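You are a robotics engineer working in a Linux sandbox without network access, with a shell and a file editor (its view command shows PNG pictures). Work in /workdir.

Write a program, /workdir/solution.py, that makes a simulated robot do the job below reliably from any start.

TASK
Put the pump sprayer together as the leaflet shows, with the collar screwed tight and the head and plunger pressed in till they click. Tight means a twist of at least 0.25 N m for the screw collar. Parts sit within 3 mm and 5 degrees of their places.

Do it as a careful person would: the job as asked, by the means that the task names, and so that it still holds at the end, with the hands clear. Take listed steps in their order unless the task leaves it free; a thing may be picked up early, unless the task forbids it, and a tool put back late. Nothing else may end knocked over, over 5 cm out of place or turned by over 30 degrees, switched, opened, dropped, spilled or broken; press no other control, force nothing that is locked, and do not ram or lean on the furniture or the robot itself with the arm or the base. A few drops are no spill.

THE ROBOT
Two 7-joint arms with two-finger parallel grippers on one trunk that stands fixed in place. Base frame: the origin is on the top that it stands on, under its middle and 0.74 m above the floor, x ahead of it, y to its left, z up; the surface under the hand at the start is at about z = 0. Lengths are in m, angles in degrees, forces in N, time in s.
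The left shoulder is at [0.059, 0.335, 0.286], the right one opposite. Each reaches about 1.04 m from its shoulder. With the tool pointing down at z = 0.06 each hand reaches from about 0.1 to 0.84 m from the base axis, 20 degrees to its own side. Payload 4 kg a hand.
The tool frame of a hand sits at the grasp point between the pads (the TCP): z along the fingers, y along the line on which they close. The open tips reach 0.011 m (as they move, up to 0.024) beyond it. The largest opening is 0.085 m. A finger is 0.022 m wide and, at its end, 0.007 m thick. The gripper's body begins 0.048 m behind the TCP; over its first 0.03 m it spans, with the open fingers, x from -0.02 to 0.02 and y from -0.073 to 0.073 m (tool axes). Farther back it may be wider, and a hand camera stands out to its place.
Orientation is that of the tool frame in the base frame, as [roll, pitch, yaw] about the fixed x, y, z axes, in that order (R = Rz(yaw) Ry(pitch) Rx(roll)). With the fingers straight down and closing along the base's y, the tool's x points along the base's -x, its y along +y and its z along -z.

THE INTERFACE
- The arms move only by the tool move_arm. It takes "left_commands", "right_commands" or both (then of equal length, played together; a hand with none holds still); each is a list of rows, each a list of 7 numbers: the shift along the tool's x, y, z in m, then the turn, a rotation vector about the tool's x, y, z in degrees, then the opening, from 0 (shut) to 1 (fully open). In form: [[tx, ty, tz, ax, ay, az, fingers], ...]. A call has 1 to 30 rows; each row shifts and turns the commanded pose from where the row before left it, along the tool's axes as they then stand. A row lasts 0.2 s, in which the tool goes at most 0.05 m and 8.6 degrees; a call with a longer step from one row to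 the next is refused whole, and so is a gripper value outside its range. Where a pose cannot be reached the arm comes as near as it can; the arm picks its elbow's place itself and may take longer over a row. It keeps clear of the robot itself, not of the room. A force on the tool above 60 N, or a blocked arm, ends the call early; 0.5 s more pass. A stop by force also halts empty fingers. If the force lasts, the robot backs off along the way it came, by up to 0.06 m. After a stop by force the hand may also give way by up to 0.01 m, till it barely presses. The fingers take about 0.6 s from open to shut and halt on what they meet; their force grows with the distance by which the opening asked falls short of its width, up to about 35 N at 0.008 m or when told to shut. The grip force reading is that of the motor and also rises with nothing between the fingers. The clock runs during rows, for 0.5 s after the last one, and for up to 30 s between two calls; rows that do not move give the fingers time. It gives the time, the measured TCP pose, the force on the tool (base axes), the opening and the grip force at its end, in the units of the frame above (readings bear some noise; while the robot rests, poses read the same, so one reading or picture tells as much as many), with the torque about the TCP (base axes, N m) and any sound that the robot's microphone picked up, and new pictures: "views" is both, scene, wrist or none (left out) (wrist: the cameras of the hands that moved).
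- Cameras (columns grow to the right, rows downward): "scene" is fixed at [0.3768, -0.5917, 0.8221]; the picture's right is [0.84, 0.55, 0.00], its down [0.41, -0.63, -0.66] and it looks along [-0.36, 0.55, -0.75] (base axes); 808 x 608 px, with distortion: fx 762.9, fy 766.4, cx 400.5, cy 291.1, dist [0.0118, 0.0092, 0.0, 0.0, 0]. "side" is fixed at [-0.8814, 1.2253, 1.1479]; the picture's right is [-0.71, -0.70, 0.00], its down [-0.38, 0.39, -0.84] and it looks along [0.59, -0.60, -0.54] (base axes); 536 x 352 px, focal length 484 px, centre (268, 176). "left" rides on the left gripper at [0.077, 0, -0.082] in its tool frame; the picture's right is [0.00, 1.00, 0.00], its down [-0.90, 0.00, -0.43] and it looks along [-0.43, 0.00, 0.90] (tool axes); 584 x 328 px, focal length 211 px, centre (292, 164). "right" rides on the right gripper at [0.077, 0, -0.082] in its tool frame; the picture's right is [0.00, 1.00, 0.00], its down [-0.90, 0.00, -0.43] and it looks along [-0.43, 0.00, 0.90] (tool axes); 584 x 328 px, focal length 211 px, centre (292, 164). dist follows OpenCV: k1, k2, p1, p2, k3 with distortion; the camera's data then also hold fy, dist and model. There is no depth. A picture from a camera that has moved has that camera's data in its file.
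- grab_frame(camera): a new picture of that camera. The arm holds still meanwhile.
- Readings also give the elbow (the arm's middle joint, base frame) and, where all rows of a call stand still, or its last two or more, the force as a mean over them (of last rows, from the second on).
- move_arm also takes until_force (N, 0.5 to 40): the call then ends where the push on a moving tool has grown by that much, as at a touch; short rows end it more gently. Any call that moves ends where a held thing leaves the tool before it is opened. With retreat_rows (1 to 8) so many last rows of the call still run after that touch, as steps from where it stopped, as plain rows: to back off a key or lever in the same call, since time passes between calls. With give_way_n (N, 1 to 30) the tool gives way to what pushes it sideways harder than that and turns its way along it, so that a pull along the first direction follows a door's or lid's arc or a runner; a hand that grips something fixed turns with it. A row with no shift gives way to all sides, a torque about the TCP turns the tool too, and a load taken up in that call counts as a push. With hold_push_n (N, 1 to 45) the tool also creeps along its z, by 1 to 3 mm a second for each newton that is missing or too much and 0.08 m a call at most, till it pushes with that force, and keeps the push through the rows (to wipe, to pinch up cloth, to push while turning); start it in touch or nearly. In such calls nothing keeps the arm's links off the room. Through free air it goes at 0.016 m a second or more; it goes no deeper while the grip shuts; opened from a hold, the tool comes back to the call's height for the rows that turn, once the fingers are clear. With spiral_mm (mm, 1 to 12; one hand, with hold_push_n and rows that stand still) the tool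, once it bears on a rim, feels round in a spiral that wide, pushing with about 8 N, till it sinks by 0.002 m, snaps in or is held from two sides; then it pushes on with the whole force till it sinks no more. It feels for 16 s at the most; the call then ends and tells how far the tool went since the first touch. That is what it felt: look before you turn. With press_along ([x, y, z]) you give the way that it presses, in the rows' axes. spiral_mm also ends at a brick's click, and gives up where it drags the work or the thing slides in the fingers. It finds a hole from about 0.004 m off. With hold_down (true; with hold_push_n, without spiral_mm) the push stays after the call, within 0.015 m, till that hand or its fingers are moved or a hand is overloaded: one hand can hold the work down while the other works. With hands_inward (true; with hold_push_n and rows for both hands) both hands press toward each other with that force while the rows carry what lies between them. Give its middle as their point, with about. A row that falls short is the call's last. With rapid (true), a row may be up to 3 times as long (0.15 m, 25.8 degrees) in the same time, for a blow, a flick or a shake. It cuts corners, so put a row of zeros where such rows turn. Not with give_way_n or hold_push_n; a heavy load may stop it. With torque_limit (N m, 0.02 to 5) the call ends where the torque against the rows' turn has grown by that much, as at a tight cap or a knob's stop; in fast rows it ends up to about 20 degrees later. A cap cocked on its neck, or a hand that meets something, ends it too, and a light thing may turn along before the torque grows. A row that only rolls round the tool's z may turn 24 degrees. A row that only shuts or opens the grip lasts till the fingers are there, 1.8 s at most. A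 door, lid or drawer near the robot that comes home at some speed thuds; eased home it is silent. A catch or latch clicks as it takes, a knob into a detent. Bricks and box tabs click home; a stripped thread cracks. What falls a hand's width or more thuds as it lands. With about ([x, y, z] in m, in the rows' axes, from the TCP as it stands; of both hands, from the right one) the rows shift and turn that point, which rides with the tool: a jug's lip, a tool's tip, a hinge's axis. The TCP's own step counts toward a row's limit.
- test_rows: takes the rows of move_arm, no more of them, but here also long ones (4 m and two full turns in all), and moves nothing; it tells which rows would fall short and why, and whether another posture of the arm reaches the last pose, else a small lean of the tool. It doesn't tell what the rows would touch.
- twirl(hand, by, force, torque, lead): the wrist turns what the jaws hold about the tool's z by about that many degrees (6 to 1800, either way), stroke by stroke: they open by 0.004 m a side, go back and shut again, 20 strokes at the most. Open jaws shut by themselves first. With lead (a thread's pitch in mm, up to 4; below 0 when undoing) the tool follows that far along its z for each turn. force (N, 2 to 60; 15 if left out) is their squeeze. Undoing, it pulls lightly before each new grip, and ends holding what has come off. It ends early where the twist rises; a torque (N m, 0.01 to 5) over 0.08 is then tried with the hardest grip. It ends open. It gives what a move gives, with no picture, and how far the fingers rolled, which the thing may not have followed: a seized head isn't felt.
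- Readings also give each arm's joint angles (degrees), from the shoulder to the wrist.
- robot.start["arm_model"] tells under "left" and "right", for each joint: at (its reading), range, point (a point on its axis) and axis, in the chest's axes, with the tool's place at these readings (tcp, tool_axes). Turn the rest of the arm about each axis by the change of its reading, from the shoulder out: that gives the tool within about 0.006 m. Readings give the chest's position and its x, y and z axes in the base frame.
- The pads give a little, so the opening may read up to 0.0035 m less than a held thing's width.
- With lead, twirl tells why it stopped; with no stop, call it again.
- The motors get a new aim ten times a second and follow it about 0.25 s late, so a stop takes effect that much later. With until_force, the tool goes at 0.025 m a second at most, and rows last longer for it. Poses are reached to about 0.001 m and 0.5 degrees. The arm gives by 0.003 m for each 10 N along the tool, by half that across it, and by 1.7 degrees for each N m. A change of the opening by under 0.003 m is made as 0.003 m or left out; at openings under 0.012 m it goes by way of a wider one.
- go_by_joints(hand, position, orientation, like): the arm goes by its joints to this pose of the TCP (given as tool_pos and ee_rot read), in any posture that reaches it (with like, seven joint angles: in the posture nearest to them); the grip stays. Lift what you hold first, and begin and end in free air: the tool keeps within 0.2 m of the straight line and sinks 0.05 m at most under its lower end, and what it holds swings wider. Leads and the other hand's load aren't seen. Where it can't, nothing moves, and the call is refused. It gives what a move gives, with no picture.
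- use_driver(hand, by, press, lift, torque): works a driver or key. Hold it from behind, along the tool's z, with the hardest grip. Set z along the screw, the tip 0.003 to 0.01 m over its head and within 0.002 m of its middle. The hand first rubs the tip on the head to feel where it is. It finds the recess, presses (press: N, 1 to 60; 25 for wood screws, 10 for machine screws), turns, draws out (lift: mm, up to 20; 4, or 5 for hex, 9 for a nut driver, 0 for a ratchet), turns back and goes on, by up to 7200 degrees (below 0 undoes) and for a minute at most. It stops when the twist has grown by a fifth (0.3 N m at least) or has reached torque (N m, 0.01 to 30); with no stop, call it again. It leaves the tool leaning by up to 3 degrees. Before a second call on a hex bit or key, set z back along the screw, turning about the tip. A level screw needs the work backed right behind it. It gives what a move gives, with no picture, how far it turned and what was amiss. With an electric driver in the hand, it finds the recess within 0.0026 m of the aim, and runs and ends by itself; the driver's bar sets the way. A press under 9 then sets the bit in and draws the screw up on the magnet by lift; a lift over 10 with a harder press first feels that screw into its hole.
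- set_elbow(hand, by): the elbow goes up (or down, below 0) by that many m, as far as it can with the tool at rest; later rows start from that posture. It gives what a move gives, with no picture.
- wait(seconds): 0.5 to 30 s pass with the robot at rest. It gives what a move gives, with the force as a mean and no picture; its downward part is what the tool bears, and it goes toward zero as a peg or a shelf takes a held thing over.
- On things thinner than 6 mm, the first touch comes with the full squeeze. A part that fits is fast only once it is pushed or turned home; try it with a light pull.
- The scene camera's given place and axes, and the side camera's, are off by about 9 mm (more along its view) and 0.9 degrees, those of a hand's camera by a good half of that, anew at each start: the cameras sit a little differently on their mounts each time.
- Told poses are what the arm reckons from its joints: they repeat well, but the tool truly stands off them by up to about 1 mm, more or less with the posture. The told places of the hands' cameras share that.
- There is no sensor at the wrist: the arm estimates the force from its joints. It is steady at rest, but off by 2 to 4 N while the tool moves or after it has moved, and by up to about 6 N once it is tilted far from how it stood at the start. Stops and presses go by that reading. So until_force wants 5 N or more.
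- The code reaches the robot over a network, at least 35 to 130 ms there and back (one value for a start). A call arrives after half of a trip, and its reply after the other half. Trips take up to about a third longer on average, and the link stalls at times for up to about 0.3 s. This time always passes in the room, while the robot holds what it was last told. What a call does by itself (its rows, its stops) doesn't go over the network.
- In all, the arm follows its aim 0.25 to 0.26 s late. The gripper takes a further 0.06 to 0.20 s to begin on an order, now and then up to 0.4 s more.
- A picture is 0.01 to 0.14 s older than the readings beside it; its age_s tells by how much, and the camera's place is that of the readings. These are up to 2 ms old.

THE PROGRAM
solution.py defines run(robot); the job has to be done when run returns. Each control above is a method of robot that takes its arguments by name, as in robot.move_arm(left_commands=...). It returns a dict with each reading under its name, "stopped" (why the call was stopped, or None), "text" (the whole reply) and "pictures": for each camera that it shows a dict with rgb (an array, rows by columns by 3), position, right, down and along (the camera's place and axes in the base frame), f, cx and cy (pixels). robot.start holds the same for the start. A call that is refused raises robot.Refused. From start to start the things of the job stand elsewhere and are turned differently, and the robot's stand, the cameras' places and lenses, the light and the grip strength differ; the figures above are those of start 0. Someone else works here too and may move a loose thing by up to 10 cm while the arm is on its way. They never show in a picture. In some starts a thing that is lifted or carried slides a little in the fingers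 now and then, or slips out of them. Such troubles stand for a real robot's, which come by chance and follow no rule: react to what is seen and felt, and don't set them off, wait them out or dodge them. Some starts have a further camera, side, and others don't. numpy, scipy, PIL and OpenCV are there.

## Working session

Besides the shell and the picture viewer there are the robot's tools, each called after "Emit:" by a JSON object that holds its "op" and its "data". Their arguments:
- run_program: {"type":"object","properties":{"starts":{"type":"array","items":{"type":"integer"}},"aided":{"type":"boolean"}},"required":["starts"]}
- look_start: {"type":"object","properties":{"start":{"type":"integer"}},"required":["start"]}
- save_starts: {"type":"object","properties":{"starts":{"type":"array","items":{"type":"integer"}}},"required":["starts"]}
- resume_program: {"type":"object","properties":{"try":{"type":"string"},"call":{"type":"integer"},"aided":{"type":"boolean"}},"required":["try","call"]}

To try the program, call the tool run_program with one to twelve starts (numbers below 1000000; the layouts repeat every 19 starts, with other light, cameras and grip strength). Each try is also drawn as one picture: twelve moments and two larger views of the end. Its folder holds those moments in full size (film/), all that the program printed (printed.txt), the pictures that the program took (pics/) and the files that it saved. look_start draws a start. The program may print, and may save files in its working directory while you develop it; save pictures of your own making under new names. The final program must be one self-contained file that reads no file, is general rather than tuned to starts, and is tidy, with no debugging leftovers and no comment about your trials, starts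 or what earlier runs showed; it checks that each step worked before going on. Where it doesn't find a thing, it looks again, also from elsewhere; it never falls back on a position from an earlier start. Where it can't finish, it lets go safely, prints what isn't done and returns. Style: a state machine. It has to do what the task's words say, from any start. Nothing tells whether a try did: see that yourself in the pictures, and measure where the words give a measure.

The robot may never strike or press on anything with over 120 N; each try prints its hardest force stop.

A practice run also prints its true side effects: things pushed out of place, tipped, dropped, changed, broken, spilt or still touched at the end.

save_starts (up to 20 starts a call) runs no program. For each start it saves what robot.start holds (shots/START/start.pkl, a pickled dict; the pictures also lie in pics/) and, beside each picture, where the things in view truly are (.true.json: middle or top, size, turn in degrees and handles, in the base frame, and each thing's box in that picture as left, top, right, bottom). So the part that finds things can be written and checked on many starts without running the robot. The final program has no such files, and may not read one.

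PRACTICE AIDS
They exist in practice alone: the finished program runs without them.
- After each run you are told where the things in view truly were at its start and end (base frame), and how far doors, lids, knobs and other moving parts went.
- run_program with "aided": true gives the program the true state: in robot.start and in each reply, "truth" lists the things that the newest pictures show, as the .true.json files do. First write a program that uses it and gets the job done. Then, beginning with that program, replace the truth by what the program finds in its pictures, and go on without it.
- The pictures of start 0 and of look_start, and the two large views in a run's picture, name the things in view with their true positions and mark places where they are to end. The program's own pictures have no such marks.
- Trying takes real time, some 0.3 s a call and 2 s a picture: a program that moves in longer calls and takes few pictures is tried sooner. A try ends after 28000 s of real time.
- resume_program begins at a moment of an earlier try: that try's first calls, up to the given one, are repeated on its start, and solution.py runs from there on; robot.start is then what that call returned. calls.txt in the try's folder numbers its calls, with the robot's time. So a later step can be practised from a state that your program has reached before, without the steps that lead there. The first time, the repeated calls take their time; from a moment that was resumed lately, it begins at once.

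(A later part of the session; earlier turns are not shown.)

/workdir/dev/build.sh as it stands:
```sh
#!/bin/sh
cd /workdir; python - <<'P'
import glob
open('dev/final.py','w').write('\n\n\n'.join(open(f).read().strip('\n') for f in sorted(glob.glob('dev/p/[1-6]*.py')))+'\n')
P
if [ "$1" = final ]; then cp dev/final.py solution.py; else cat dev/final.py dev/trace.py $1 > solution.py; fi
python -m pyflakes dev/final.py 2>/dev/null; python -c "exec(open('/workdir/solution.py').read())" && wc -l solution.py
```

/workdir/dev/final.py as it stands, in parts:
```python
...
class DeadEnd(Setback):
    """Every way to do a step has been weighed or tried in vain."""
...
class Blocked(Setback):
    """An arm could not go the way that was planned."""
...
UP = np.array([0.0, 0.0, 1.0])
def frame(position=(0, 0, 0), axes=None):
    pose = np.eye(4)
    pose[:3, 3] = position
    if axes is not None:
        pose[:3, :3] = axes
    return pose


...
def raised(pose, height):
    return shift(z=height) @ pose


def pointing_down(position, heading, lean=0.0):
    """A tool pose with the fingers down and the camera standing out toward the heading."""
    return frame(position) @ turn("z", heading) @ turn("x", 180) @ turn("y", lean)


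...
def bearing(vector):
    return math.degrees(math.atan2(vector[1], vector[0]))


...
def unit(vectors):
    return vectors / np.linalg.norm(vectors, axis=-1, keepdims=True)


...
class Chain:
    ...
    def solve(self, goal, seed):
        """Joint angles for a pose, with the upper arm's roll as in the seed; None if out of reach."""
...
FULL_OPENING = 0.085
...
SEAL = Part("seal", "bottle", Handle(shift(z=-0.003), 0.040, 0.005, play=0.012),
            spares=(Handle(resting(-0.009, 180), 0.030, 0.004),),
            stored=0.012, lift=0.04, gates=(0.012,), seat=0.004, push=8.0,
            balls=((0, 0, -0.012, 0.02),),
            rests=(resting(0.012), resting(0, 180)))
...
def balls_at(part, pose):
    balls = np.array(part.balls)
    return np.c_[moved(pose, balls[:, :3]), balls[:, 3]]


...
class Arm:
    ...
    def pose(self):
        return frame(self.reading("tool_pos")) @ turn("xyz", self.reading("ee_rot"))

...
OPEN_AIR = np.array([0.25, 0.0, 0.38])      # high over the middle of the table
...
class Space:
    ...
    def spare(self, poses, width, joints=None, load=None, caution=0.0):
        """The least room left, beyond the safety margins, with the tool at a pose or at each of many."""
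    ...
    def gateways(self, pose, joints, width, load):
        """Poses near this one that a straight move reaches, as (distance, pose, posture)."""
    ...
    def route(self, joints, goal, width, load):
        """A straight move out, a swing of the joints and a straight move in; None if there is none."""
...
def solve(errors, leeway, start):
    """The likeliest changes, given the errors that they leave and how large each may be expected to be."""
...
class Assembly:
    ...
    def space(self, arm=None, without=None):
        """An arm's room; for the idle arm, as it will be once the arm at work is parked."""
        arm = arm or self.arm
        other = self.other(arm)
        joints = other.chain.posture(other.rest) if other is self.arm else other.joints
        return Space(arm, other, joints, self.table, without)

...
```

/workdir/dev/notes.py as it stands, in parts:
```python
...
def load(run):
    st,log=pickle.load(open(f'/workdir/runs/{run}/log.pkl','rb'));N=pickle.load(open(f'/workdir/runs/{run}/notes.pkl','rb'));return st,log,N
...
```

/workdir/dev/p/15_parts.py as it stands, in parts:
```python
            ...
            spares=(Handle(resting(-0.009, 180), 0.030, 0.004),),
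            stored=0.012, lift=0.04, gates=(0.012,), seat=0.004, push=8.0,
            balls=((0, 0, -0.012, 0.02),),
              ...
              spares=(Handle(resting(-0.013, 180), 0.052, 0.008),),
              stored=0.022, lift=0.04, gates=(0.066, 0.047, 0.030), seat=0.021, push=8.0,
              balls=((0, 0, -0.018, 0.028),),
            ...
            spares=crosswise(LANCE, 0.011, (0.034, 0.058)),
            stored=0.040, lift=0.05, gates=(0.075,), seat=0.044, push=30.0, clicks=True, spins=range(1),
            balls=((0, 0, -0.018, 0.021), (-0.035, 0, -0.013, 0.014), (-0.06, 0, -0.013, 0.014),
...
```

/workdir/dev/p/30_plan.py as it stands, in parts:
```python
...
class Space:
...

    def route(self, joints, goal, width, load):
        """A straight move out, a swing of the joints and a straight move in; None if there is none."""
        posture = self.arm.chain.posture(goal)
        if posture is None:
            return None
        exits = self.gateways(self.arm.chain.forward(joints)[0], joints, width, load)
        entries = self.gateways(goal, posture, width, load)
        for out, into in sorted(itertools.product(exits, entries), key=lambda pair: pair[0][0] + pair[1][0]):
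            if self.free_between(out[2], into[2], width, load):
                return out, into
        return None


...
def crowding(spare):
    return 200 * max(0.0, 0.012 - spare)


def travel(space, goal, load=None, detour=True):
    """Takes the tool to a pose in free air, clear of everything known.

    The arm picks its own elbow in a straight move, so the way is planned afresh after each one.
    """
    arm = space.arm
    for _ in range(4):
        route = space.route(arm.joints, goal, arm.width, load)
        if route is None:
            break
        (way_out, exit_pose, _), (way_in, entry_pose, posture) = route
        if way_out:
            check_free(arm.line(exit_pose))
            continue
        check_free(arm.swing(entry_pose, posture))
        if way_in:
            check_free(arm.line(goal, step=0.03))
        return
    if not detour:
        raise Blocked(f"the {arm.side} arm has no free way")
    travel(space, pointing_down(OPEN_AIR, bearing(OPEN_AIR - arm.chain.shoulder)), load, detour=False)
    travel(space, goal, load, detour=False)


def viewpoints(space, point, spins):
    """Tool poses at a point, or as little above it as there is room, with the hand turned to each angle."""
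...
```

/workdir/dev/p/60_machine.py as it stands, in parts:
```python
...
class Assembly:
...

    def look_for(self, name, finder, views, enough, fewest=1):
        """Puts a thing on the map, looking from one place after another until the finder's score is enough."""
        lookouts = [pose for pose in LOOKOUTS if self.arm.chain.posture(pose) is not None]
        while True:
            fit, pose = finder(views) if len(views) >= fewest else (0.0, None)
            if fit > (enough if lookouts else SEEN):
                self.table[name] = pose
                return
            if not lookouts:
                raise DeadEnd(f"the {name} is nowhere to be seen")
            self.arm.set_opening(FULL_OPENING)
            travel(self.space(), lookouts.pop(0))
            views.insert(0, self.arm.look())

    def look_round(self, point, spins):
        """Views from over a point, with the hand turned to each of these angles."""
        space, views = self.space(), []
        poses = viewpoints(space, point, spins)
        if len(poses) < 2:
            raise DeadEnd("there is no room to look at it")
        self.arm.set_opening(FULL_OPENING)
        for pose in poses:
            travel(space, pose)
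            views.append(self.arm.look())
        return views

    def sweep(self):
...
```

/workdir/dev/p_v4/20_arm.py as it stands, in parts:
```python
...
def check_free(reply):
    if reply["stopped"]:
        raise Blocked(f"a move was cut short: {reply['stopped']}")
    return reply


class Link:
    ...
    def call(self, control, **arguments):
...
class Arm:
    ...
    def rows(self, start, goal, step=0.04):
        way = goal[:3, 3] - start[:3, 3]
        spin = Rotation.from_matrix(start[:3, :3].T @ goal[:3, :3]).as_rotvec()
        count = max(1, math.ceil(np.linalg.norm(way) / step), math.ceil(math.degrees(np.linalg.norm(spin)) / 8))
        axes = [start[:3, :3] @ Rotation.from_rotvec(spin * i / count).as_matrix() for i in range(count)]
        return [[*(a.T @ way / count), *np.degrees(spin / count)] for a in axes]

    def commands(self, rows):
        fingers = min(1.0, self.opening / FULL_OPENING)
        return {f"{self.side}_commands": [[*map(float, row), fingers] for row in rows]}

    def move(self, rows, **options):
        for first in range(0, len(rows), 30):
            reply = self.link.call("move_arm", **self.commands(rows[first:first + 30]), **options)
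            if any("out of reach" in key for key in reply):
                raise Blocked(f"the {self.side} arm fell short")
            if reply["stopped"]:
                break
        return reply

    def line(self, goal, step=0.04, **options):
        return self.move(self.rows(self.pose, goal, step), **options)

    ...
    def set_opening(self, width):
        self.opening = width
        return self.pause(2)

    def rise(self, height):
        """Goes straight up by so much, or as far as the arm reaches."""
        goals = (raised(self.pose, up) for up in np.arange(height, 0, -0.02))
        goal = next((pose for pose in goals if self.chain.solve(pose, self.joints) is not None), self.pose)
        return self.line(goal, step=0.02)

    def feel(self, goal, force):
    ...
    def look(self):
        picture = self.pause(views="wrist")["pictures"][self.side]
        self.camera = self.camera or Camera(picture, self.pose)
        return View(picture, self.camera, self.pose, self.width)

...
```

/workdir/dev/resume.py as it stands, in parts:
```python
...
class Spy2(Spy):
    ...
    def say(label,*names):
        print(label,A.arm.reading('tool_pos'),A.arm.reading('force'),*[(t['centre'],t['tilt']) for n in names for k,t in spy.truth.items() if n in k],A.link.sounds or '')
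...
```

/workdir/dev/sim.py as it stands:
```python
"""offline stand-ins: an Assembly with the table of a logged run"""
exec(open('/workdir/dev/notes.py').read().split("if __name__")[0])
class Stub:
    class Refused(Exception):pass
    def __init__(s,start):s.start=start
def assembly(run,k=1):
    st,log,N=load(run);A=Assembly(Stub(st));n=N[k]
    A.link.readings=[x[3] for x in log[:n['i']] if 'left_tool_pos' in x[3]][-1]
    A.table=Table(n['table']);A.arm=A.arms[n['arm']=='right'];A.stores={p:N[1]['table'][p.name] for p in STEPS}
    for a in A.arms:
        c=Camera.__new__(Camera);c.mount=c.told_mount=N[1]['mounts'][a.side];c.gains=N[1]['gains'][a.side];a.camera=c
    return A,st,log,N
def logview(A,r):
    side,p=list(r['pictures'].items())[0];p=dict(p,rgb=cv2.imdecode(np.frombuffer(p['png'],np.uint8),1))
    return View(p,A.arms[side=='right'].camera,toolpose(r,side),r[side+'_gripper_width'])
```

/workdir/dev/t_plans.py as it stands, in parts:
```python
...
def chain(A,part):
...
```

```bash
cd /workdir; export OMP_NUM_THREADS=1; cat > /tmp/t.py <<'E'
exec(open('/workdir/dev/sim.py').read())
A,st,log,N=assembly('054_start622',4)
print(N[4]['state'],A.arm.pose[:3,3],A.arm.width)
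A.grip=N[4]['grip'];arm=A.arm;load=balls_at(SEAL,A.grip);sp=A.space(without=SEAL)
air=pointing_down(OPEN_AIR,bearing(OPEN_AIR-arm.chain.shoulder))
for up in(0,0.01,0.02,0.03,0.04):
  for w in (arm.width,0.052,0.085):
    p=raised(arm.pose,up);j=arm.chain.solve(p,arm.joints)
    g=sp.gateways(p,j,w,load)
    r=sp.route(j,air,w,load)
    inward = unit((OPEN_AIR - p[:3, 3]) * (1, 1, 0))
    print(up,w,'gates',[round(x[0],2) for x in g],r and (r[0][0],r[1][0]),[round(1e3*sp.spare(frame(unit(UP+inward)*d)@p,w,j,load),1) for d in(0,0.02,0.04,0.06,0.08,0.1,0.12)],[round(1e3*sp.spare(frame(UP*d)@p,w,arm.chain.solve(frame(UP*d)@p,j),load),1) for d in(0.02,0.04,0.06,0.08)])
E
python /tmp/t.py
```

```text
lift [0.1312 0.2304 0.0671] 0.0184
0 0.0184 gates [0.0, np.float64(0.04), np.float64(0.1), np.float64(0.16), np.float64(0.22), np.float64(0.28), np.float64(0.09)] (np.float64(0.04), np.float64(0.04)) [np.float64(1.4), np.float64(-2.7), np.float64(0.9), np.float64(5.7), np.float64(5.7), np.float64(5.7), np.float64(5.7)] [np.float64(1.4), np.float64(0.6), np.float64(-2.8), np.float64(-3.6)]
0 0.052 gates [0.0, np.float64(0.04), np.float64(0.1), np.float64(0.16), np.float64(0.22), np.float64(0.28), np.float64(0.09)] None [np.float64(1.4), np.float64(-2.7), np.float64(-1.7), np.float64(-5.6), np.float64(5.5), np.float64(5.7), np.float64(5.7)] [np.float64(1.4), np.float64(0.6), np.float64(-2.8), np.float64(-3.6)]
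0 0.085 gates [0.0, np.float64(0.04), np.float64(0.1), np.float64(0.16), np.float64(0.22), np.float64(0.28)] None [np.float64(-3.8), np.float64(-9.6), np.float64(-14.3), np.float64(-1.8), np.float64(-0.9), np.float64(5.7), np.float64(5.7)] [np.float64(-3.8), np.float64(-3.8), np.float64(-3.8), np.float64(-3.8)]
0.01 0.0184 gates [0.0, np.float64(0.04), np.float64(0.1), np.float64(0.16), np.float64(0.22), np.float64(0.28), np.float64(0.09), np.float64(0.15), np.float64(0.21), np.float64(0.27), np.float64(0.33)] (np.float64(0.21000000000000002), 0.0) [np.float64(1.4), np.float64(2.0), np.float64(6.1), np.float64(6.1), np.float64(6.1), np.float64(6.1), np.float64(6.1)] [np.float64(1.4), np.float64(-1.6), np.float64(-3.2), np.float64(-3.9)]
0.01 0.052 gates [0.0, np.float64(0.04), np.float64(0.1), np.float64(0.16), np.float64(0.22), np.float64(0.28)] None [np.float64(1.4), np.float64(2.0), np.float64(-1.3), np.float64(1.6), np.float64(6.1), np.float64(6.1), np.float64(6.1)] [np.float64(1.4), np.float64(-1.6), np.float64(-3.2), np.float64(-3.9)]
0.01 0.085 gates [0.0, np.float64(0.04), np.float64(0.1), np.float64(0.16), np.float64(0.22), np.float64(0.28)] None [np.float64(-3.8), np.float64(-9.6), np.float64(-5.5), np.float64(-1.8), np.float64(-0.9), np.float64(6.1), np.float64(6.1)] [np.float64(-3.8), np.float64(-3.8), np.float64(-3.8), np.float64(-3.9)]
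0.02 0.0184 gates [0.0, np.float64(0.04), np.float64(0.1), np.float64(0.16), np.float64(0.22), np.float64(0.28), np.float64(0.09), np.float64(0.15), np.float64(0.21), np.float64(0.27), np.float64(0.33)] (np.float64(0.21000000000000002), 0.0) [np.float64(1.4), np.float64(6.3), np.float64(6.3), np.float64(6.3), np.float64(6.3), np.float64(6.3), np.float64(6.3)] [np.float64(0.6), np.float64(-2.8), np.float64(-3.6), np.float64(-4.3)]
0.02 0.052 gates [0.0, np.float64(0.04), np.float64(0.1), np.float64(0.16), np.float64(0.22), np.float64(0.28), np.float64(0.09), np.float64(0.15), np.float64(0.21), np.float64(0.27), np.float64(0.33)] (np.float64(0.21000000000000002), 0.0) [np.float64(1.4), np.float64(4.7), np.float64(3.0), np.float64(6.3), np.float64(6.3), np.float64(6.3), np.float64(6.3)] [np.float64(0.6), np.float64(-2.8), np.float64(-3.6), np.float64(-4.3)]
0.02 0.085 gates [0.0, np.float64(0.04), np.float64(0.1), np.float64(0.16), np.float64(0.22), np.float64(0.28)] None [np.float64(-3.8), np.float64(-5.7), np.float64(4.3), np.float64(-1.8), np.float64(6.3), np.float64(6.3), np.float64(6.3)] [np.float64(-3.8), np.float64(-3.8), np.float64(-3.8), np.float64(-4.3)]
0.03 0.0184 gates [0.0, np.float64(0.04), np.float64(0.1), np.float64(0.16), np.float64(0.22), np.float64(0.28), np.float64(0.09), np.float64(0.15), np.float64(0.21), np.float64(0.27), np.float64(0.33)] (np.float64(0.15000000000000002), 0.0) [np.float64(1.4), np.float64(6.5), np.float64(6.5), np.float64(6.5), np.float64(6.5), np.float64(6.5), np.float64(6.5)] [np.float64(-1.6), np.float64(-3.2), np.float64(-3.9), np.float64(-4.7)]
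0.03 0.052 gates [0.0, np.float64(0.04), np.float64(0.1), np.float64(0.16), np.float64(0.22), np.float64(0.28), np.float64(0.09), np.float64(0.15), np.float64(0.21), np.float64(0.27), np.float64(0.33)] (np.float64(0.15000000000000002), 0.0) [np.float64(1.4), np.float64(6.5), np.float64(6.5), np.float64(6.5), np.float64(6.5), np.float64(6.5), np.float64(6.5)] [np.float64(-1.6), np.float64(-3.2), np.float64(-3.9), np.float64(-4.7)]
0.03 0.085 gates [0.0, np.float64(0.04), np.float64(0.1), np.float64(0.16), np.float64(0.22), np.float64(0.28), np.float64(0.09), np.float64(0.15), np.float64(0.21), np.float64(0.27), np.float64(0.33)] (np.float64(0.15000000000000002), 0.0) [np.float64(-3.8), np.float64(2.4), np.float64(5.2), np.float64(6.5), np.float64(6.5), np.float64(6.5), np.float64(6.5)] [np.float64(-3.8), np.float64(-3.8), np.float64(-3.9), np.float64(-4.7)]
0.04 0.0184 gates [0.0, np.float64(0.04), np.float64(0.1), np.float64(0.16), np.float64(0.22), np.float64(0.28), np.float64(0.09), np.float64(0.15), np.float64(0.21), np.float64(0.27), np.float64(0.33)] (0.0, np.float64(0.04)) [np.float64(0.6), np.float64(6.8), np.float64(6.8), np.float64(6.8), np.float64(6.8), np.float64(6.8), np.float64(6.8)] [np.float64(-2.8), np.float64(-3.6), np.float64(-4.3), np.float64(-5.0)]
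0.04 0.052 gates [0.0, np.float64(0.04), np.float64(0.1), np.float64(0.16), np.float64(0.22), np.float64(0.28), np.float64(0.09), np.float64(0.15), np.float64(0.21), np.float64(0.27), np.float64(0.33)] (np.float64(0.15000000000000002), 0.0) [np.float64(0.6), np.float64(6.8), np.float64(6.8), np.float64(6.8), np.float64(6.8), np.float64(6.8), np.float64(6.8)] [np.float64(-2.8), np.float64(-3.6), np.float64(-4.3), np.float64(-5.0)]
0.04 0.085 gates [0.0, np.float64(0.04), np.float64(0.1), np.float64(0.16), np.float64(0.22), np.float64(0.28), np.float64(0.09), np.float64(0.15), np.float64(0.21), np.float64(0.27), np.float64(0.33)] (np.float64(0.15000000000000002), 0.0) [np.float64(-3.8), np.float64(6.8), np.float64(6.8), np.float64(6.8), np.float64(6.8), np.float64(6.8), np.float64(6.8)] [np.float64(-3.8), np.float64(-3.8), np.float64(-4.3), np.float64(-5.0)]
```

```bash
cd /workdir; export OMP_NUM_THREADS=1; cp -r dev/p dev/p_v5; python - <<'E'
def sub(p,a,b,n=1):
    s=open(p).read();assert s.count(a)>=1,(p,a);assert n!=1 or s.count(a)==1,(p,a,s.count(a));open(p,'w').write(s.replace(a,b))
P='dev/p/15_parts.py'
sub(P,"stored=0.012, lift=0.04,","stored=0.012, lift=0.06,")
sub(P,"stored=0.022, lift=0.04,","stored=0.022, lift=0.06,")
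sub(P,"stored=0.040, lift=0.05,","stored=0.040, lift=0.06,")
P='dev/p/20_arm.py'
sub(P,'''    def move(self, rows, **options):
        for first in range(0, len(rows), 30):
            reply = self.link.call("move_arm", **self.commands(rows[first:first + 30]), **options)
            if any("out of reach" in key for key in reply):
                raise Blocked(f"the {self.side} arm fell short")
''','''    def move(self, rows, may_fall_short=False, **options):
        for first in range(0, len(rows), 30):
            reply = self.link.call("move_arm", **self.commands(rows[first:first + 30]), **options)
            if any("out of reach" in key for key in reply) and not may_fall_short:
                raise Blocked(f"the {self.side} arm fell short")
''')
sub(P,"        return self.line(goal, step=0.02)\n","        return self.line(goal, step=0.02, may_fall_short=True)\n")
P='dev/p/30_plan.py'
sub(P,'''    def route(self, joints, goal, width, load):''','''    def sidestep(self, pose, joints, width, load):
        """The roomiest pose that a short straight move reaches, for a hand that is hemmed in."""
        least, options = min(0.0, self.spare(pose, width, joints, load)) - 0.0005, [pose]
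        for way in unit(np.array([way for way in itertools.product((-1, 0, 1), (-1, 0, 1), (0, 1)) if any(way)])):
            path = np.array([frame(way * distance) @ pose for distance in (0.01, 0.02, 0.03)])
            posture = self.arm.chain.solve(path[-1], joints)
            if posture is not None and self.spare(path, width, load=load).min() > least:
                options.append(path[-1])
        return max(options, key=lambda option: self.spare(option, width, load=load, caution=0.012))

    def route(self, joints, goal, width, load):''')
sub(P,"    return 200 * max(0.0, 0.012 - spare)\n","    return np.interp(spare, (0.0, 0.003, 0.012), (4.5, 1.8, 0.0))\n")
sub(P,'''    for _ in range(4):
        route = space.route(arm.joints, goal, arm.width, load)
        if route is None:
            break
''','''    for _ in range(6):
        route = space.route(arm.joints, goal, arm.width, load)
        if route is None and space.spare(arm.pose, arm.width, load=load, caution=0.012) < 0:
            check_free(arm.line(space.sidestep(arm.pose, arm.joints, arm.width, load), step=0.015))
            continue
        if route is None:
            break
''')
P='dev/p/60_machine.py'
sub(P,'''    def look_for(self, name,''','''    def look_from(self, pose):
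        travel(self.space(), pose)
        if self.arm.opening < FULL_OPENING:
            self.arm.set_opening(FULL_OPENING)
        return self.arm.look()

    def look_for(self, name,''')
sub(P,'''            self.arm.set_opening(FULL_OPENING)
            travel(self.space(), lookouts.pop(0))
            views.insert(0, self.arm.look())
''','''            views.insert(0, self.look_from(lookouts.pop(0)))
''')
sub(P,'''        space, views = self.space(), []
        poses = viewpoints(space, point, spins)
        if len(poses) < 2:
            raise DeadEnd("there is no room to look at it")
        self.arm.set_opening(FULL_OPENING)
        for pose in poses:
            travel(space, pose)
            views.append(self.arm.look())
        return views
''','''        poses = viewpoints(self.space(), point, spins)
        if len(poses) < 2:
            raise DeadEnd("there is no room to look at it")
        return [self.look_from(pose) for pose in poses]
''')
E
grep -n "rise(" dev/p/*.py; dev/build.sh
cat > /tmp/g.py <<'E'
def go(A,spy,say):
    A.arm.opening=0.0
    st=A.carry
    while A.done==0:
        nm=st.__name__;st=st();say(nm,'seal')
E
python dev/resume.py 054_start622 50 /tmp/g.py
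```

```text
dev/p/20_arm.py:87:    def rise(self, height):
dev/p/60_machine.py:184:        check_free(self.arm.rise(LOOK_HEIGHT))
dev/p/60_machine.py:191:            check_free(arm.rise(max(0.0, 0.38 - arm.pose[2, 3])))
dev/p/60_machine.py:420:        self.arm.rise(0.04)
dev/p/60_machine.py:432:        arm.rise(0.04)
dev/p/60_machine.py:444:        self.arm.rise(0.04)
1819 solution.py
1845 solution.py
```

Emit:
{"op": "resume_program", "data": {"try": "054_start622", "call": 50, "aided": true}}

```text
start 622: the program ran to its end; ended at 206 s after 14 calls; force stops 0; side effects: none; picture: runs/065_start622/film.png
truly, at the start (base frame, m): neck seal middle [0.13, 0.23, 0.006], turned -97.0 degrees; pump barrel middle [0.23, 0.27, 0.092], turned -90.0 degrees; screw collar middle [0.111, -0.144, 0.011], turned -113.0 degrees; sprayer head middle [0.25, -0.248, 0.025], turned -90.0 degrees; pump plunger middle [0.23, 0.21, 0.099], turned -90.0 degrees; sprayer leaflet middle [0.394, 0.057, 0.133], turned -90.0 degrees; sprayer bottle middle [0.21, 0.0, 0.069], turned -90.0 degrees
truly, at the end (base frame, m): neck seal middle [0.209, -0.001, 0.127], turned -113.0 degrees; pump barrel middle [0.23, 0.27, 0.092], turned -90.0 degrees; screw collar middle [0.111, -0.144, 0.011], turned -113.0 degrees; sprayer head middle [0.25, -0.248, 0.025], turned -90.0 degrees; pump plunger middle [0.23, 0.21, 0.099], turned -90.0 degrees; sprayer bottle middle [0.21, 0.0, 0.069], turned -90.0 degrees; sprayer leaflet middle [0.394, 0.057, 0.133], turned -90.0 degrees; glass polish tub middle [0.58, 0.52, 0.045], turned -72.0 degrees
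carry [0.2087, -0.0003, 0.1815] [-0.4, -1.2, 0.1] ([0.208, -0.001, 0.16], 0) 
aim [0.2087, -0.0004, 0.1602] [-0.3, -1.2, 2.6] ([0.208, -0.001, 0.139], 0) 
fit [0.2096, -0.0003, 0.2136] [-0.6, 0.8, -1.1] ([0.209, -0.001, 0.127], 0) 
check [0.2098, -0.0002, 0.1831] [0.2, -0.7, 1.9] ([0.209, -0.001, 0.127], 0)
```

```bash
cd /workdir; export OMP_NUM_THREADS=1; dev/build.sh
```

```text
1819 solution.py
```

Emit:
{"op": "run_program", "data": {"starts": [700,701,702,703,704,705,706,707,708,709,710,711]}}

```text
start 700: the program ran to its end; ended at 576 s after 177 calls; force stops 0; side effects: none; picture: runs/066_start700/film.png
truly, at the start (base frame, m): neck seal middle [0.038, 0.217, 0.006], turned -113.0 degrees; pump barrel middle [0.23, 0.27, 0.092], turned -90.0 degrees; screw collar middle [0.034, -0.193, 0.011], turned -76.0 degrees; sprayer head middle [0.25, -0.248, 0.025], turned -90.0 degrees; pump plunger middle [0.23, 0.21, 0.099], turned -90.0 degrees; sprayer leaflet middle [0.451, -0.062, 0.133], turned -72.0 degrees; sprayer bottle middle [0.21, 0.0, 0.069], turned -90.0 degrees; glass polish tub middle [0.58, 0.52, 0.045], turned -72.0 degrees
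truly, at the end (base frame, m): neck seal middle [0.209, 0.0, 0.127], turned -140.0 degrees; pump barrel middle [0.209, 0.0, 0.095], turned -89.0 degrees; screw collar middle [0.21, 0.0, 0.13], turned -61.0 degrees; sprayer head middle [0.209, 0.002, 0.157], turned -90.0 degrees; pump plunger middle [0.209, 0.0, 0.142], turned -120.0 degrees; glass polish tub middle [0.58, 0.52, 0.045], turned -72.0 degrees
The sprayer is assembled.

start 701: the program ran to its end; ended at 577 s after 178 calls; force stops 0; side effects: none; picture: runs/066_start701/film.png
truly, at the start (base frame, m): neck seal middle [0.141, 0.185, 0.006], turned -93.0 degrees; pump barrel middle [0.23, 0.27, 0.092], turned -90.0 degrees; screw collar middle [0.166, -0.161, 0.011], turned -62.0 degrees; sprayer head middle [0.25, -0.248, 0.025], turned -90.0 degrees; pump plunger middle [0.23, 0.21, 0.099], turned -90.0 degrees; sprayer leaflet middle [0.479, -0.026, 0.133], turned -71.0 degrees; sprayer bottle middle [0.21, 0.0, 0.069], turned -90.0 degrees
truly, at the end (base frame, m): neck seal middle [0.21, -0.001, 0.127], turned -99.0 degrees; pump barrel middle [0.209, 0.0, 0.095], turned -89.0 degrees; screw collar middle [0.21, 0.0, 0.13], turned -65.0 degrees; sprayer head middle [0.209, 0.002, 0.157], turned -90.0 degrees; pump plunger middle [0.209, 0.0, 0.142], turned -120.0 degrees; glass polish tub middle [0.58, 0.52, 0.045], turned -72.0 degrees
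The sprayer is assembled.

start 702: the program ran to its end; ended at 563 s after 174 calls; force stops 0; side effects: none; picture: runs/066_start702/film.png
truly, at the start (base frame, m): neck seal middle [0.039, 0.197, 0.006], turned -101.0 degrees; pump barrel middle [0.23, 0.27, 0.092], turned -90.0 degrees; screw collar middle [0.089, -0.16, 0.011], turned -78.0 degrees; sprayer head middle [0.25, -0.248, 0.025], turned -90.0 degrees; pump plunger middle [0.23, 0.21, 0.099], turned -90.0 degrees; sprayer leaflet middle [0.453, 0.074, 0.133], turned -109.0 degrees; glass polish tub middle [0.58, 0.52, 0.045], turned -72.0 degrees; sprayer bottle middle [0.21, 0.0, 0.069], turned -90.0 degrees
truly, at the end (base frame, m): neck seal middle [0.211, -0.001, 0.127], turned -133.0 degrees; pump barrel middle [0.212, -0.001, 0.095], turned -89.0 degrees; screw collar middle [0.21, 0.0, 0.13], turned -64.0 degrees; sprayer head middle [0.212, 0.001, 0.156], turned -90.0 degrees; pump plunger middle [0.212, -0.001, 0.142], turned -120.0 degrees; glass polish tub middle [0.58, 0.52, 0.045], turned -72.0 degrees
The sprayer is assembled.

start 703: the program ran to its end; ended at 667 s after 207 calls; force stops 0; side effects: none; picture: runs/066_start703/film.png
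truly, at the start (base frame, m): neck seal middle [0.061, 0.23, 0.006], turned -125.0 degrees; pump barrel middle [0.18, 0.32, 0.092], turned -90.0 degrees; screw collar middle [0.074, -0.215, 0.011], turned -102.0 degrees; sprayer head middle [0.2, -0.198, 0.025], turned -90.0 degrees; pump plunger middle [0.18, 0.26, 0.099], turned -90.0 degrees; sprayer leaflet middle [0.372, -0.073, 0.133], turned -87.0 degrees; sprayer bottle middle [0.16, 0.05, 0.069], turned -90.0 degrees; glass polish tub middle [0.53, 0.57, 0.045], turned -72.0 degrees
truly, at the end (base frame, m): neck seal middle [0.161, 0.05, 0.127], turned -124.0 degrees; pump barrel middle [0.162, 0.05, 0.095], turned -92.0 degrees; screw collar middle [0.16, 0.05, 0.13], turned -106.0 degrees; sprayer head middle [0.162, 0.052, 0.157], turned -91.0 degrees; pump plunger middle [0.162, 0.05, 0.142], turned -108.0 degrees; glass polish tub middle [0.53, 0.57, 0.045], turned -72.0 degrees
lift (plunger): it has slipped out of the fingers
The sprayer is assembled.

start 704: the program ran to its end; ended at 558 s after 170 calls; force stops 0; side effects: none; picture: runs/066_start704/film.png
truly, at the start (base frame, m): neck seal middle [0.095, 0.189, 0.006], turned -88.0 degrees; pump barrel middle [0.23, 0.27, 0.092], turned -90.0 degrees; screw collar middle [0.131, -0.245, 0.011], turned -59.0 degrees; sprayer head middle [0.25, -0.248, 0.025], turned -90.0 degrees; pump plunger middle [0.23, 0.21, 0.099], turned -90.0 degrees; sprayer leaflet middle [0.476, -0.063, 0.133], turned -97.0 degrees; sprayer bottle middle [0.21, 0.0, 0.069], turned -90.0 degrees; glass polish tub middle [0.58, 0.52, 0.045], turned -72.0 degrees
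truly, at the end (base frame, m): pump barrel middle [0.21, 0.0, 0.095], turned -89.0 degrees; screw collar middle [0.21, 0.0, 0.13], turned -39.0 degrees; sprayer head middle [0.21, 0.002, 0.156], turned -90.0 degrees; pump plunger middle [0.21, 0.0, 0.142], turned -120.0 degrees; glass polish tub middle [0.58, 0.52, 0.045], turned -72.0 degrees
The sprayer is assembled.

start 705: the program ran to its end; ended at 566 s after 175 calls; force stops 0; side effects: none; picture: runs/066_start705/film.png
truly, at the start (base frame, m): neck seal middle [0.111, 0.189, 0.006], turned -61.0 degrees; pump barrel middle [0.23, 0.27, 0.092], turned -90.0 degrees; screw collar middle [0.132, -0.137, 0.011], turned -85.0 degrees; sprayer head middle [0.25, -0.248, 0.025], turned -90.0 degrees; pump plunger middle [0.23, 0.21, 0.099], turned -90.0 degrees; sprayer leaflet middle [0.483, -0.043, 0.133], turned -74.0 degrees; sprayer bottle middle [0.21, 0.0, 0.069], turned -90.0 degrees
truly, at the end (base frame, m): neck seal middle [0.211, -0.001, 0.127], turned -64.0 degrees; screw collar middle [0.21, 0.0, 0.13], turned -91.0 degrees; sprayer head middle [0.211, 0.001, 0.157], turned -90.0 degrees; pump plunger middle [0.211, -0.001, 0.142], turned -120.0 degrees
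The sprayer is assembled.

start 706: the program ran to its end; ended at 568 s after 175 calls; force stops 0; side effects: none; picture: runs/066_start706/film.png
truly, at the start (base frame, m): neck seal middle [0.215, 0.111, 0.006], turned -83.0 degrees; pump barrel middle [0.23, 0.27, 0.092], turned -90.0 degrees; screw collar middle [0.162, -0.128, 0.011], turned -128.0 degrees; sprayer head middle [0.25, -0.248, 0.025], turned -90.0 degrees; pump plunger middle [0.23, 0.21, 0.099], turned -90.0 degrees; sprayer leaflet middle [0.472, -0.028, 0.133], turned -99.0 degrees; sprayer bottle middle [0.21, 0.0, 0.069], turned -90.0 degrees; glass polish tub middle [0.58, 0.52, 0.045], turned -72.0 degrees
truly, at the end (base frame, m): neck seal middle [0.21, 0.001, 0.127], turned -90.0 degrees; pump barrel middle [0.21, 0.001, 0.095], turned -90.0 degrees; screw collar middle [0.21, 0.0, 0.13], turned -130.0 degrees; sprayer head middle [0.21, 0.003, 0.157], turned -90.0 degrees; pump plunger middle [0.21, 0.001, 0.142], turned -120.0 degrees; glass polish tub middle [0.58, 0.52, 0.045], turned -72.0 degrees
The sprayer is assembled.

start 707: the program ran to its end; ended at 573 s after 174 calls; force stops 0; side effects: none; picture: runs/066_start707/film.png
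truly, at the start (base frame, m): neck seal middle [0.162, 0.144, 0.006], turned -112.0 degrees; pump barrel middle [0.23, 0.27, 0.092], turned -90.0 degrees; screw collar middle [0.011, -0.11, 0.011], turned -68.0 degrees; sprayer head middle [0.25, -0.248, 0.025], turned -90.0 degrees; pump plunger middle [0.23, 0.21, 0.099], turned -90.0 degrees; sprayer leaflet middle [0.501, -0.122, 0.133], turned -81.0 degrees; sprayer bottle middle [0.21, 0.0, 0.069], turned -90.0 degrees; glass polish tub middle [0.58, 0.52, 0.045], turned -72.0 degrees
truly, at the end (base frame, m): neck seal middle [0.211, 0.0, 0.127], turned -123.0 degrees; pump barrel middle [0.211, 0.0, 0.095], turned -88.0 degrees; screw collar middle [0.21, 0.0, 0.13], turned -45.0 degrees; sprayer head middle [0.211, 0.002, 0.157], turned -90.0 degrees; pump plunger middle [0.211, 0.0, 0.142], turned -121.0 degrees; glass polish tub middle [0.58, 0.52, 0.045], turned -72.0 degrees
The sprayer is assembled.

start 708: the program ran to its end; ended at 568 s after 175 calls; force stops 0; side effects: none; picture: runs/066_start708/film.png
truly, at the start (base frame, m): neck seal middle [0.032, 0.084, 0.006], turned -73.0 degrees; pump barrel middle [0.23, 0.27, 0.092], turned -90.0 degrees; screw collar middle [0.072, -0.177, 0.011], turned -78.0 degrees; sprayer head middle [0.25, -0.248, 0.025], turned -90.0 degrees; pump plunger middle [0.23, 0.21, 0.099], turned -90.0 degrees; sprayer leaflet middle [0.443, 0.076, 0.133], turned -91.0 degrees; sprayer bottle middle [0.21, 0.0, 0.069], turned -90.0 degrees
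truly, at the end (base frame, m): neck seal middle [0.21, -0.001, 0.127], turned -111.0 degrees; pump barrel middle [0.21, -0.001, 0.095], turned -89.0 degrees; screw collar middle [0.21, 0.0, 0.13], turned -63.0 degrees; sprayer head middle [0.21, 0.001, 0.157], turned -90.0 degrees; pump plunger middle [0.21, -0.001, 0.142], turned -120.0 degrees; glass polish tub middle [0.58, 0.52, 0.045], turned -72.0 degrees
The sprayer is assembled.

start 709: the program ran to its end; ended at 630 s after 188 calls; force stops 0; side effects: none; picture: runs/066_start709/film.png
truly, at the start (base frame, m): neck seal middle [0.095, 0.066, 0.006], turned -108.0 degrees; pump barrel middle [0.23, 0.27, 0.092], turned -90.0 degrees; screw collar middle [0.103, -0.151, 0.011], turned -61.0 degrees; sprayer head middle [0.25, -0.248, 0.025], turned -90.0 degrees; pump plunger middle [0.23, 0.21, 0.099], turned -90.0 degrees; sprayer leaflet middle [0.447, 0.098, 0.133], turned -98.0 degrees; sprayer bottle middle [0.21, 0.0, 0.069], turned -90.0 degrees
truly, at the end (base frame, m): pump barrel middle [0.209, 0.0, 0.095], turned -89.0 degrees; screw collar middle [0.21, 0.0, 0.13], turned -64.0 degrees; sprayer head middle [0.209, 0.002, 0.157], turned -90.0 degrees; pump plunger middle [0.209, 0.0, 0.142], turned -119.0 degrees; glass polish tub middle [0.58, 0.52, 0.045], turned -72.0 degrees
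approach (collar): it is not where it was last seen
The sprayer is assembled.

start 710: the program ran to its end; ended at 567 s after 174 calls; force stops 0; side effects: none; picture: runs/066_start710/film.png
truly, at the start (base frame, m): neck seal middle [0.212, 0.108, 0.006], turned -67.0 degrees; pump barrel middle [0.23, 0.27, 0.092], turned -90.0 degrees; screw collar middle [0.013, -0.108, 0.011], turned -66.0 degrees; sprayer head middle [0.25, -0.248, 0.025], turned -90.0 degrees; pump plunger middle [0.23, 0.21, 0.099], turned -90.0 degrees; sprayer leaflet middle [0.481, 0.056, 0.133], turned -101.0 degrees; sprayer bottle middle [0.21, 0.0, 0.069], turned -90.0 degrees
truly, at the end (base frame, m): neck seal middle [0.21, -0.001, 0.127], turned -80.0 degrees; pump barrel middle [0.209, 0.0, 0.095], turned -82.0 degrees; screw collar middle [0.21, 0.0, 0.13], turned -40.0 degrees; sprayer head middle [0.209, 0.002, 0.157], turned -90.0 degrees; pump plunger middle [0.209, 0.0, 0.142], turned -121.0 degrees; glass polish tub middle [0.58, 0.52, 0.045], turned -72.0 degrees
The sprayer is assembled.

start 711: the program ran to its end; ended at 601 s after 191 calls; force stops 0; side effects: none; picture: runs/066_start711/film.png
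truly, at the start (base frame, m): neck seal middle [0.081, 0.244, 0.006], turned -93.0 degrees; pump barrel middle [0.23, 0.27, 0.092], turned -90.0 degrees; screw collar middle [0.089, -0.197, 0.011], turned -69.0 degrees; sprayer head middle [0.25, -0.248, 0.025], turned -90.0 degrees; pump plunger middle [0.23, 0.21, 0.099], turned -90.0 degrees; sprayer leaflet middle [0.467, -0.084, 0.133], turned -70.0 degrees; sprayer bottle middle [0.21, 0.0, 0.069], turned -90.0 degrees
truly, at the end (base frame, m): neck seal middle [0.21, 0.0, 0.127], turned -103.0 degrees; pump barrel middle [0.209, 0.0, 0.095], turned -90.0 degrees; screw collar middle [0.21, 0.0, 0.13], turned -52.0 degrees; sprayer head middle [0.209, 0.002, 0.157], turned -90.0 degrees; pump plunger middle [0.209, 0.0, 0.142], turned -120.0 degrees; glass polish tub middle [0.58, 0.52, 0.045], turned -72.0 degrees
take (seal): it is not where it was last seen
The sprayer is assembled.
```

```bash
cd /workdir; export OMP_NUM_THREADS=1; cat > dev/extras.py <<'E'
"""extras.py PREFIX... : the states beyond the plain sequence, the twirl's stop, clicks and the hardest force"""
import glob,os,pickle,sys,numpy as np
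PLAIN='survey calibrate_other_hand approach take lift carry aim fit check finish'.split()
for p in sys.argv[1:]:
  for d in sorted(glob.glob('/workdir/runs/%s*'%p)):
    N=pickle.load(open(d+'/notes.pkl','rb'));st,log=pickle.load(open(d+'/log.pkl','rb'))
    ex=[n['part'][:2]+':'+n['state']+('!' if n['err'] else '') for n in N if n['state'] not in PLAIN or n['err']]
    F=max(np.linalg.norm(r[h+'_force']) for t,n,kw,r in log if 'left_force' in r for h in('left','right'))
    heard=[t.split(':')[0][:2]+':'+str(r['heard'])[:14] for t,n,kw,r in log if r.get('heard')]
    tw=[(r.get('stopped') or '')[:0]+('T' if 'rose to the torque' in (r.get('stopped') or '') else '-') for t,n,kw,r in log if n=='twirl']
    print(os.path.basename(d),'F%.0f'%F,''.join(tw),heard,' '.join(ex))
E
python dev/extras.py 066
```

```text
066_start700 F24 -T ['he:snap', 'pl:snap'] co:tighten
066_start701 F25 -T ['he:snap', 'pl:snap'] co:tighten
066_start702 F31 -T ['he:snap', 'pl:snap'] co:tighten
066_start703 F25 -T ['he:snap', 'pl:snap'] co:tighten pl:lift! pl:recover pl:search
066_start704 F30 -T ['he:snap', 'pl:snap'] co:tighten
066_start705 F31 -T ['he:snap', 'pl:snap'] co:tighten
066_start706 F26 -T ['he:snap', 'pl:snap'] co:tighten
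066_start707 F26 -T ['he:snap', 'pl:snap'] co:tighten
066_start708 F25 -T ['he:snap', 'pl:snap'] co:tighten
066_start709 F29 -T ['he:snap', 'pl:snap'] co:approach! co:recover co:search co:tighten
066_start710 F30 -T ['he:snap', 'pl:snap'] co:tighten
066_start711 F25 -T ['he:snap', 'pl:snap'] se:take! se:recover se:search co:tighten
```

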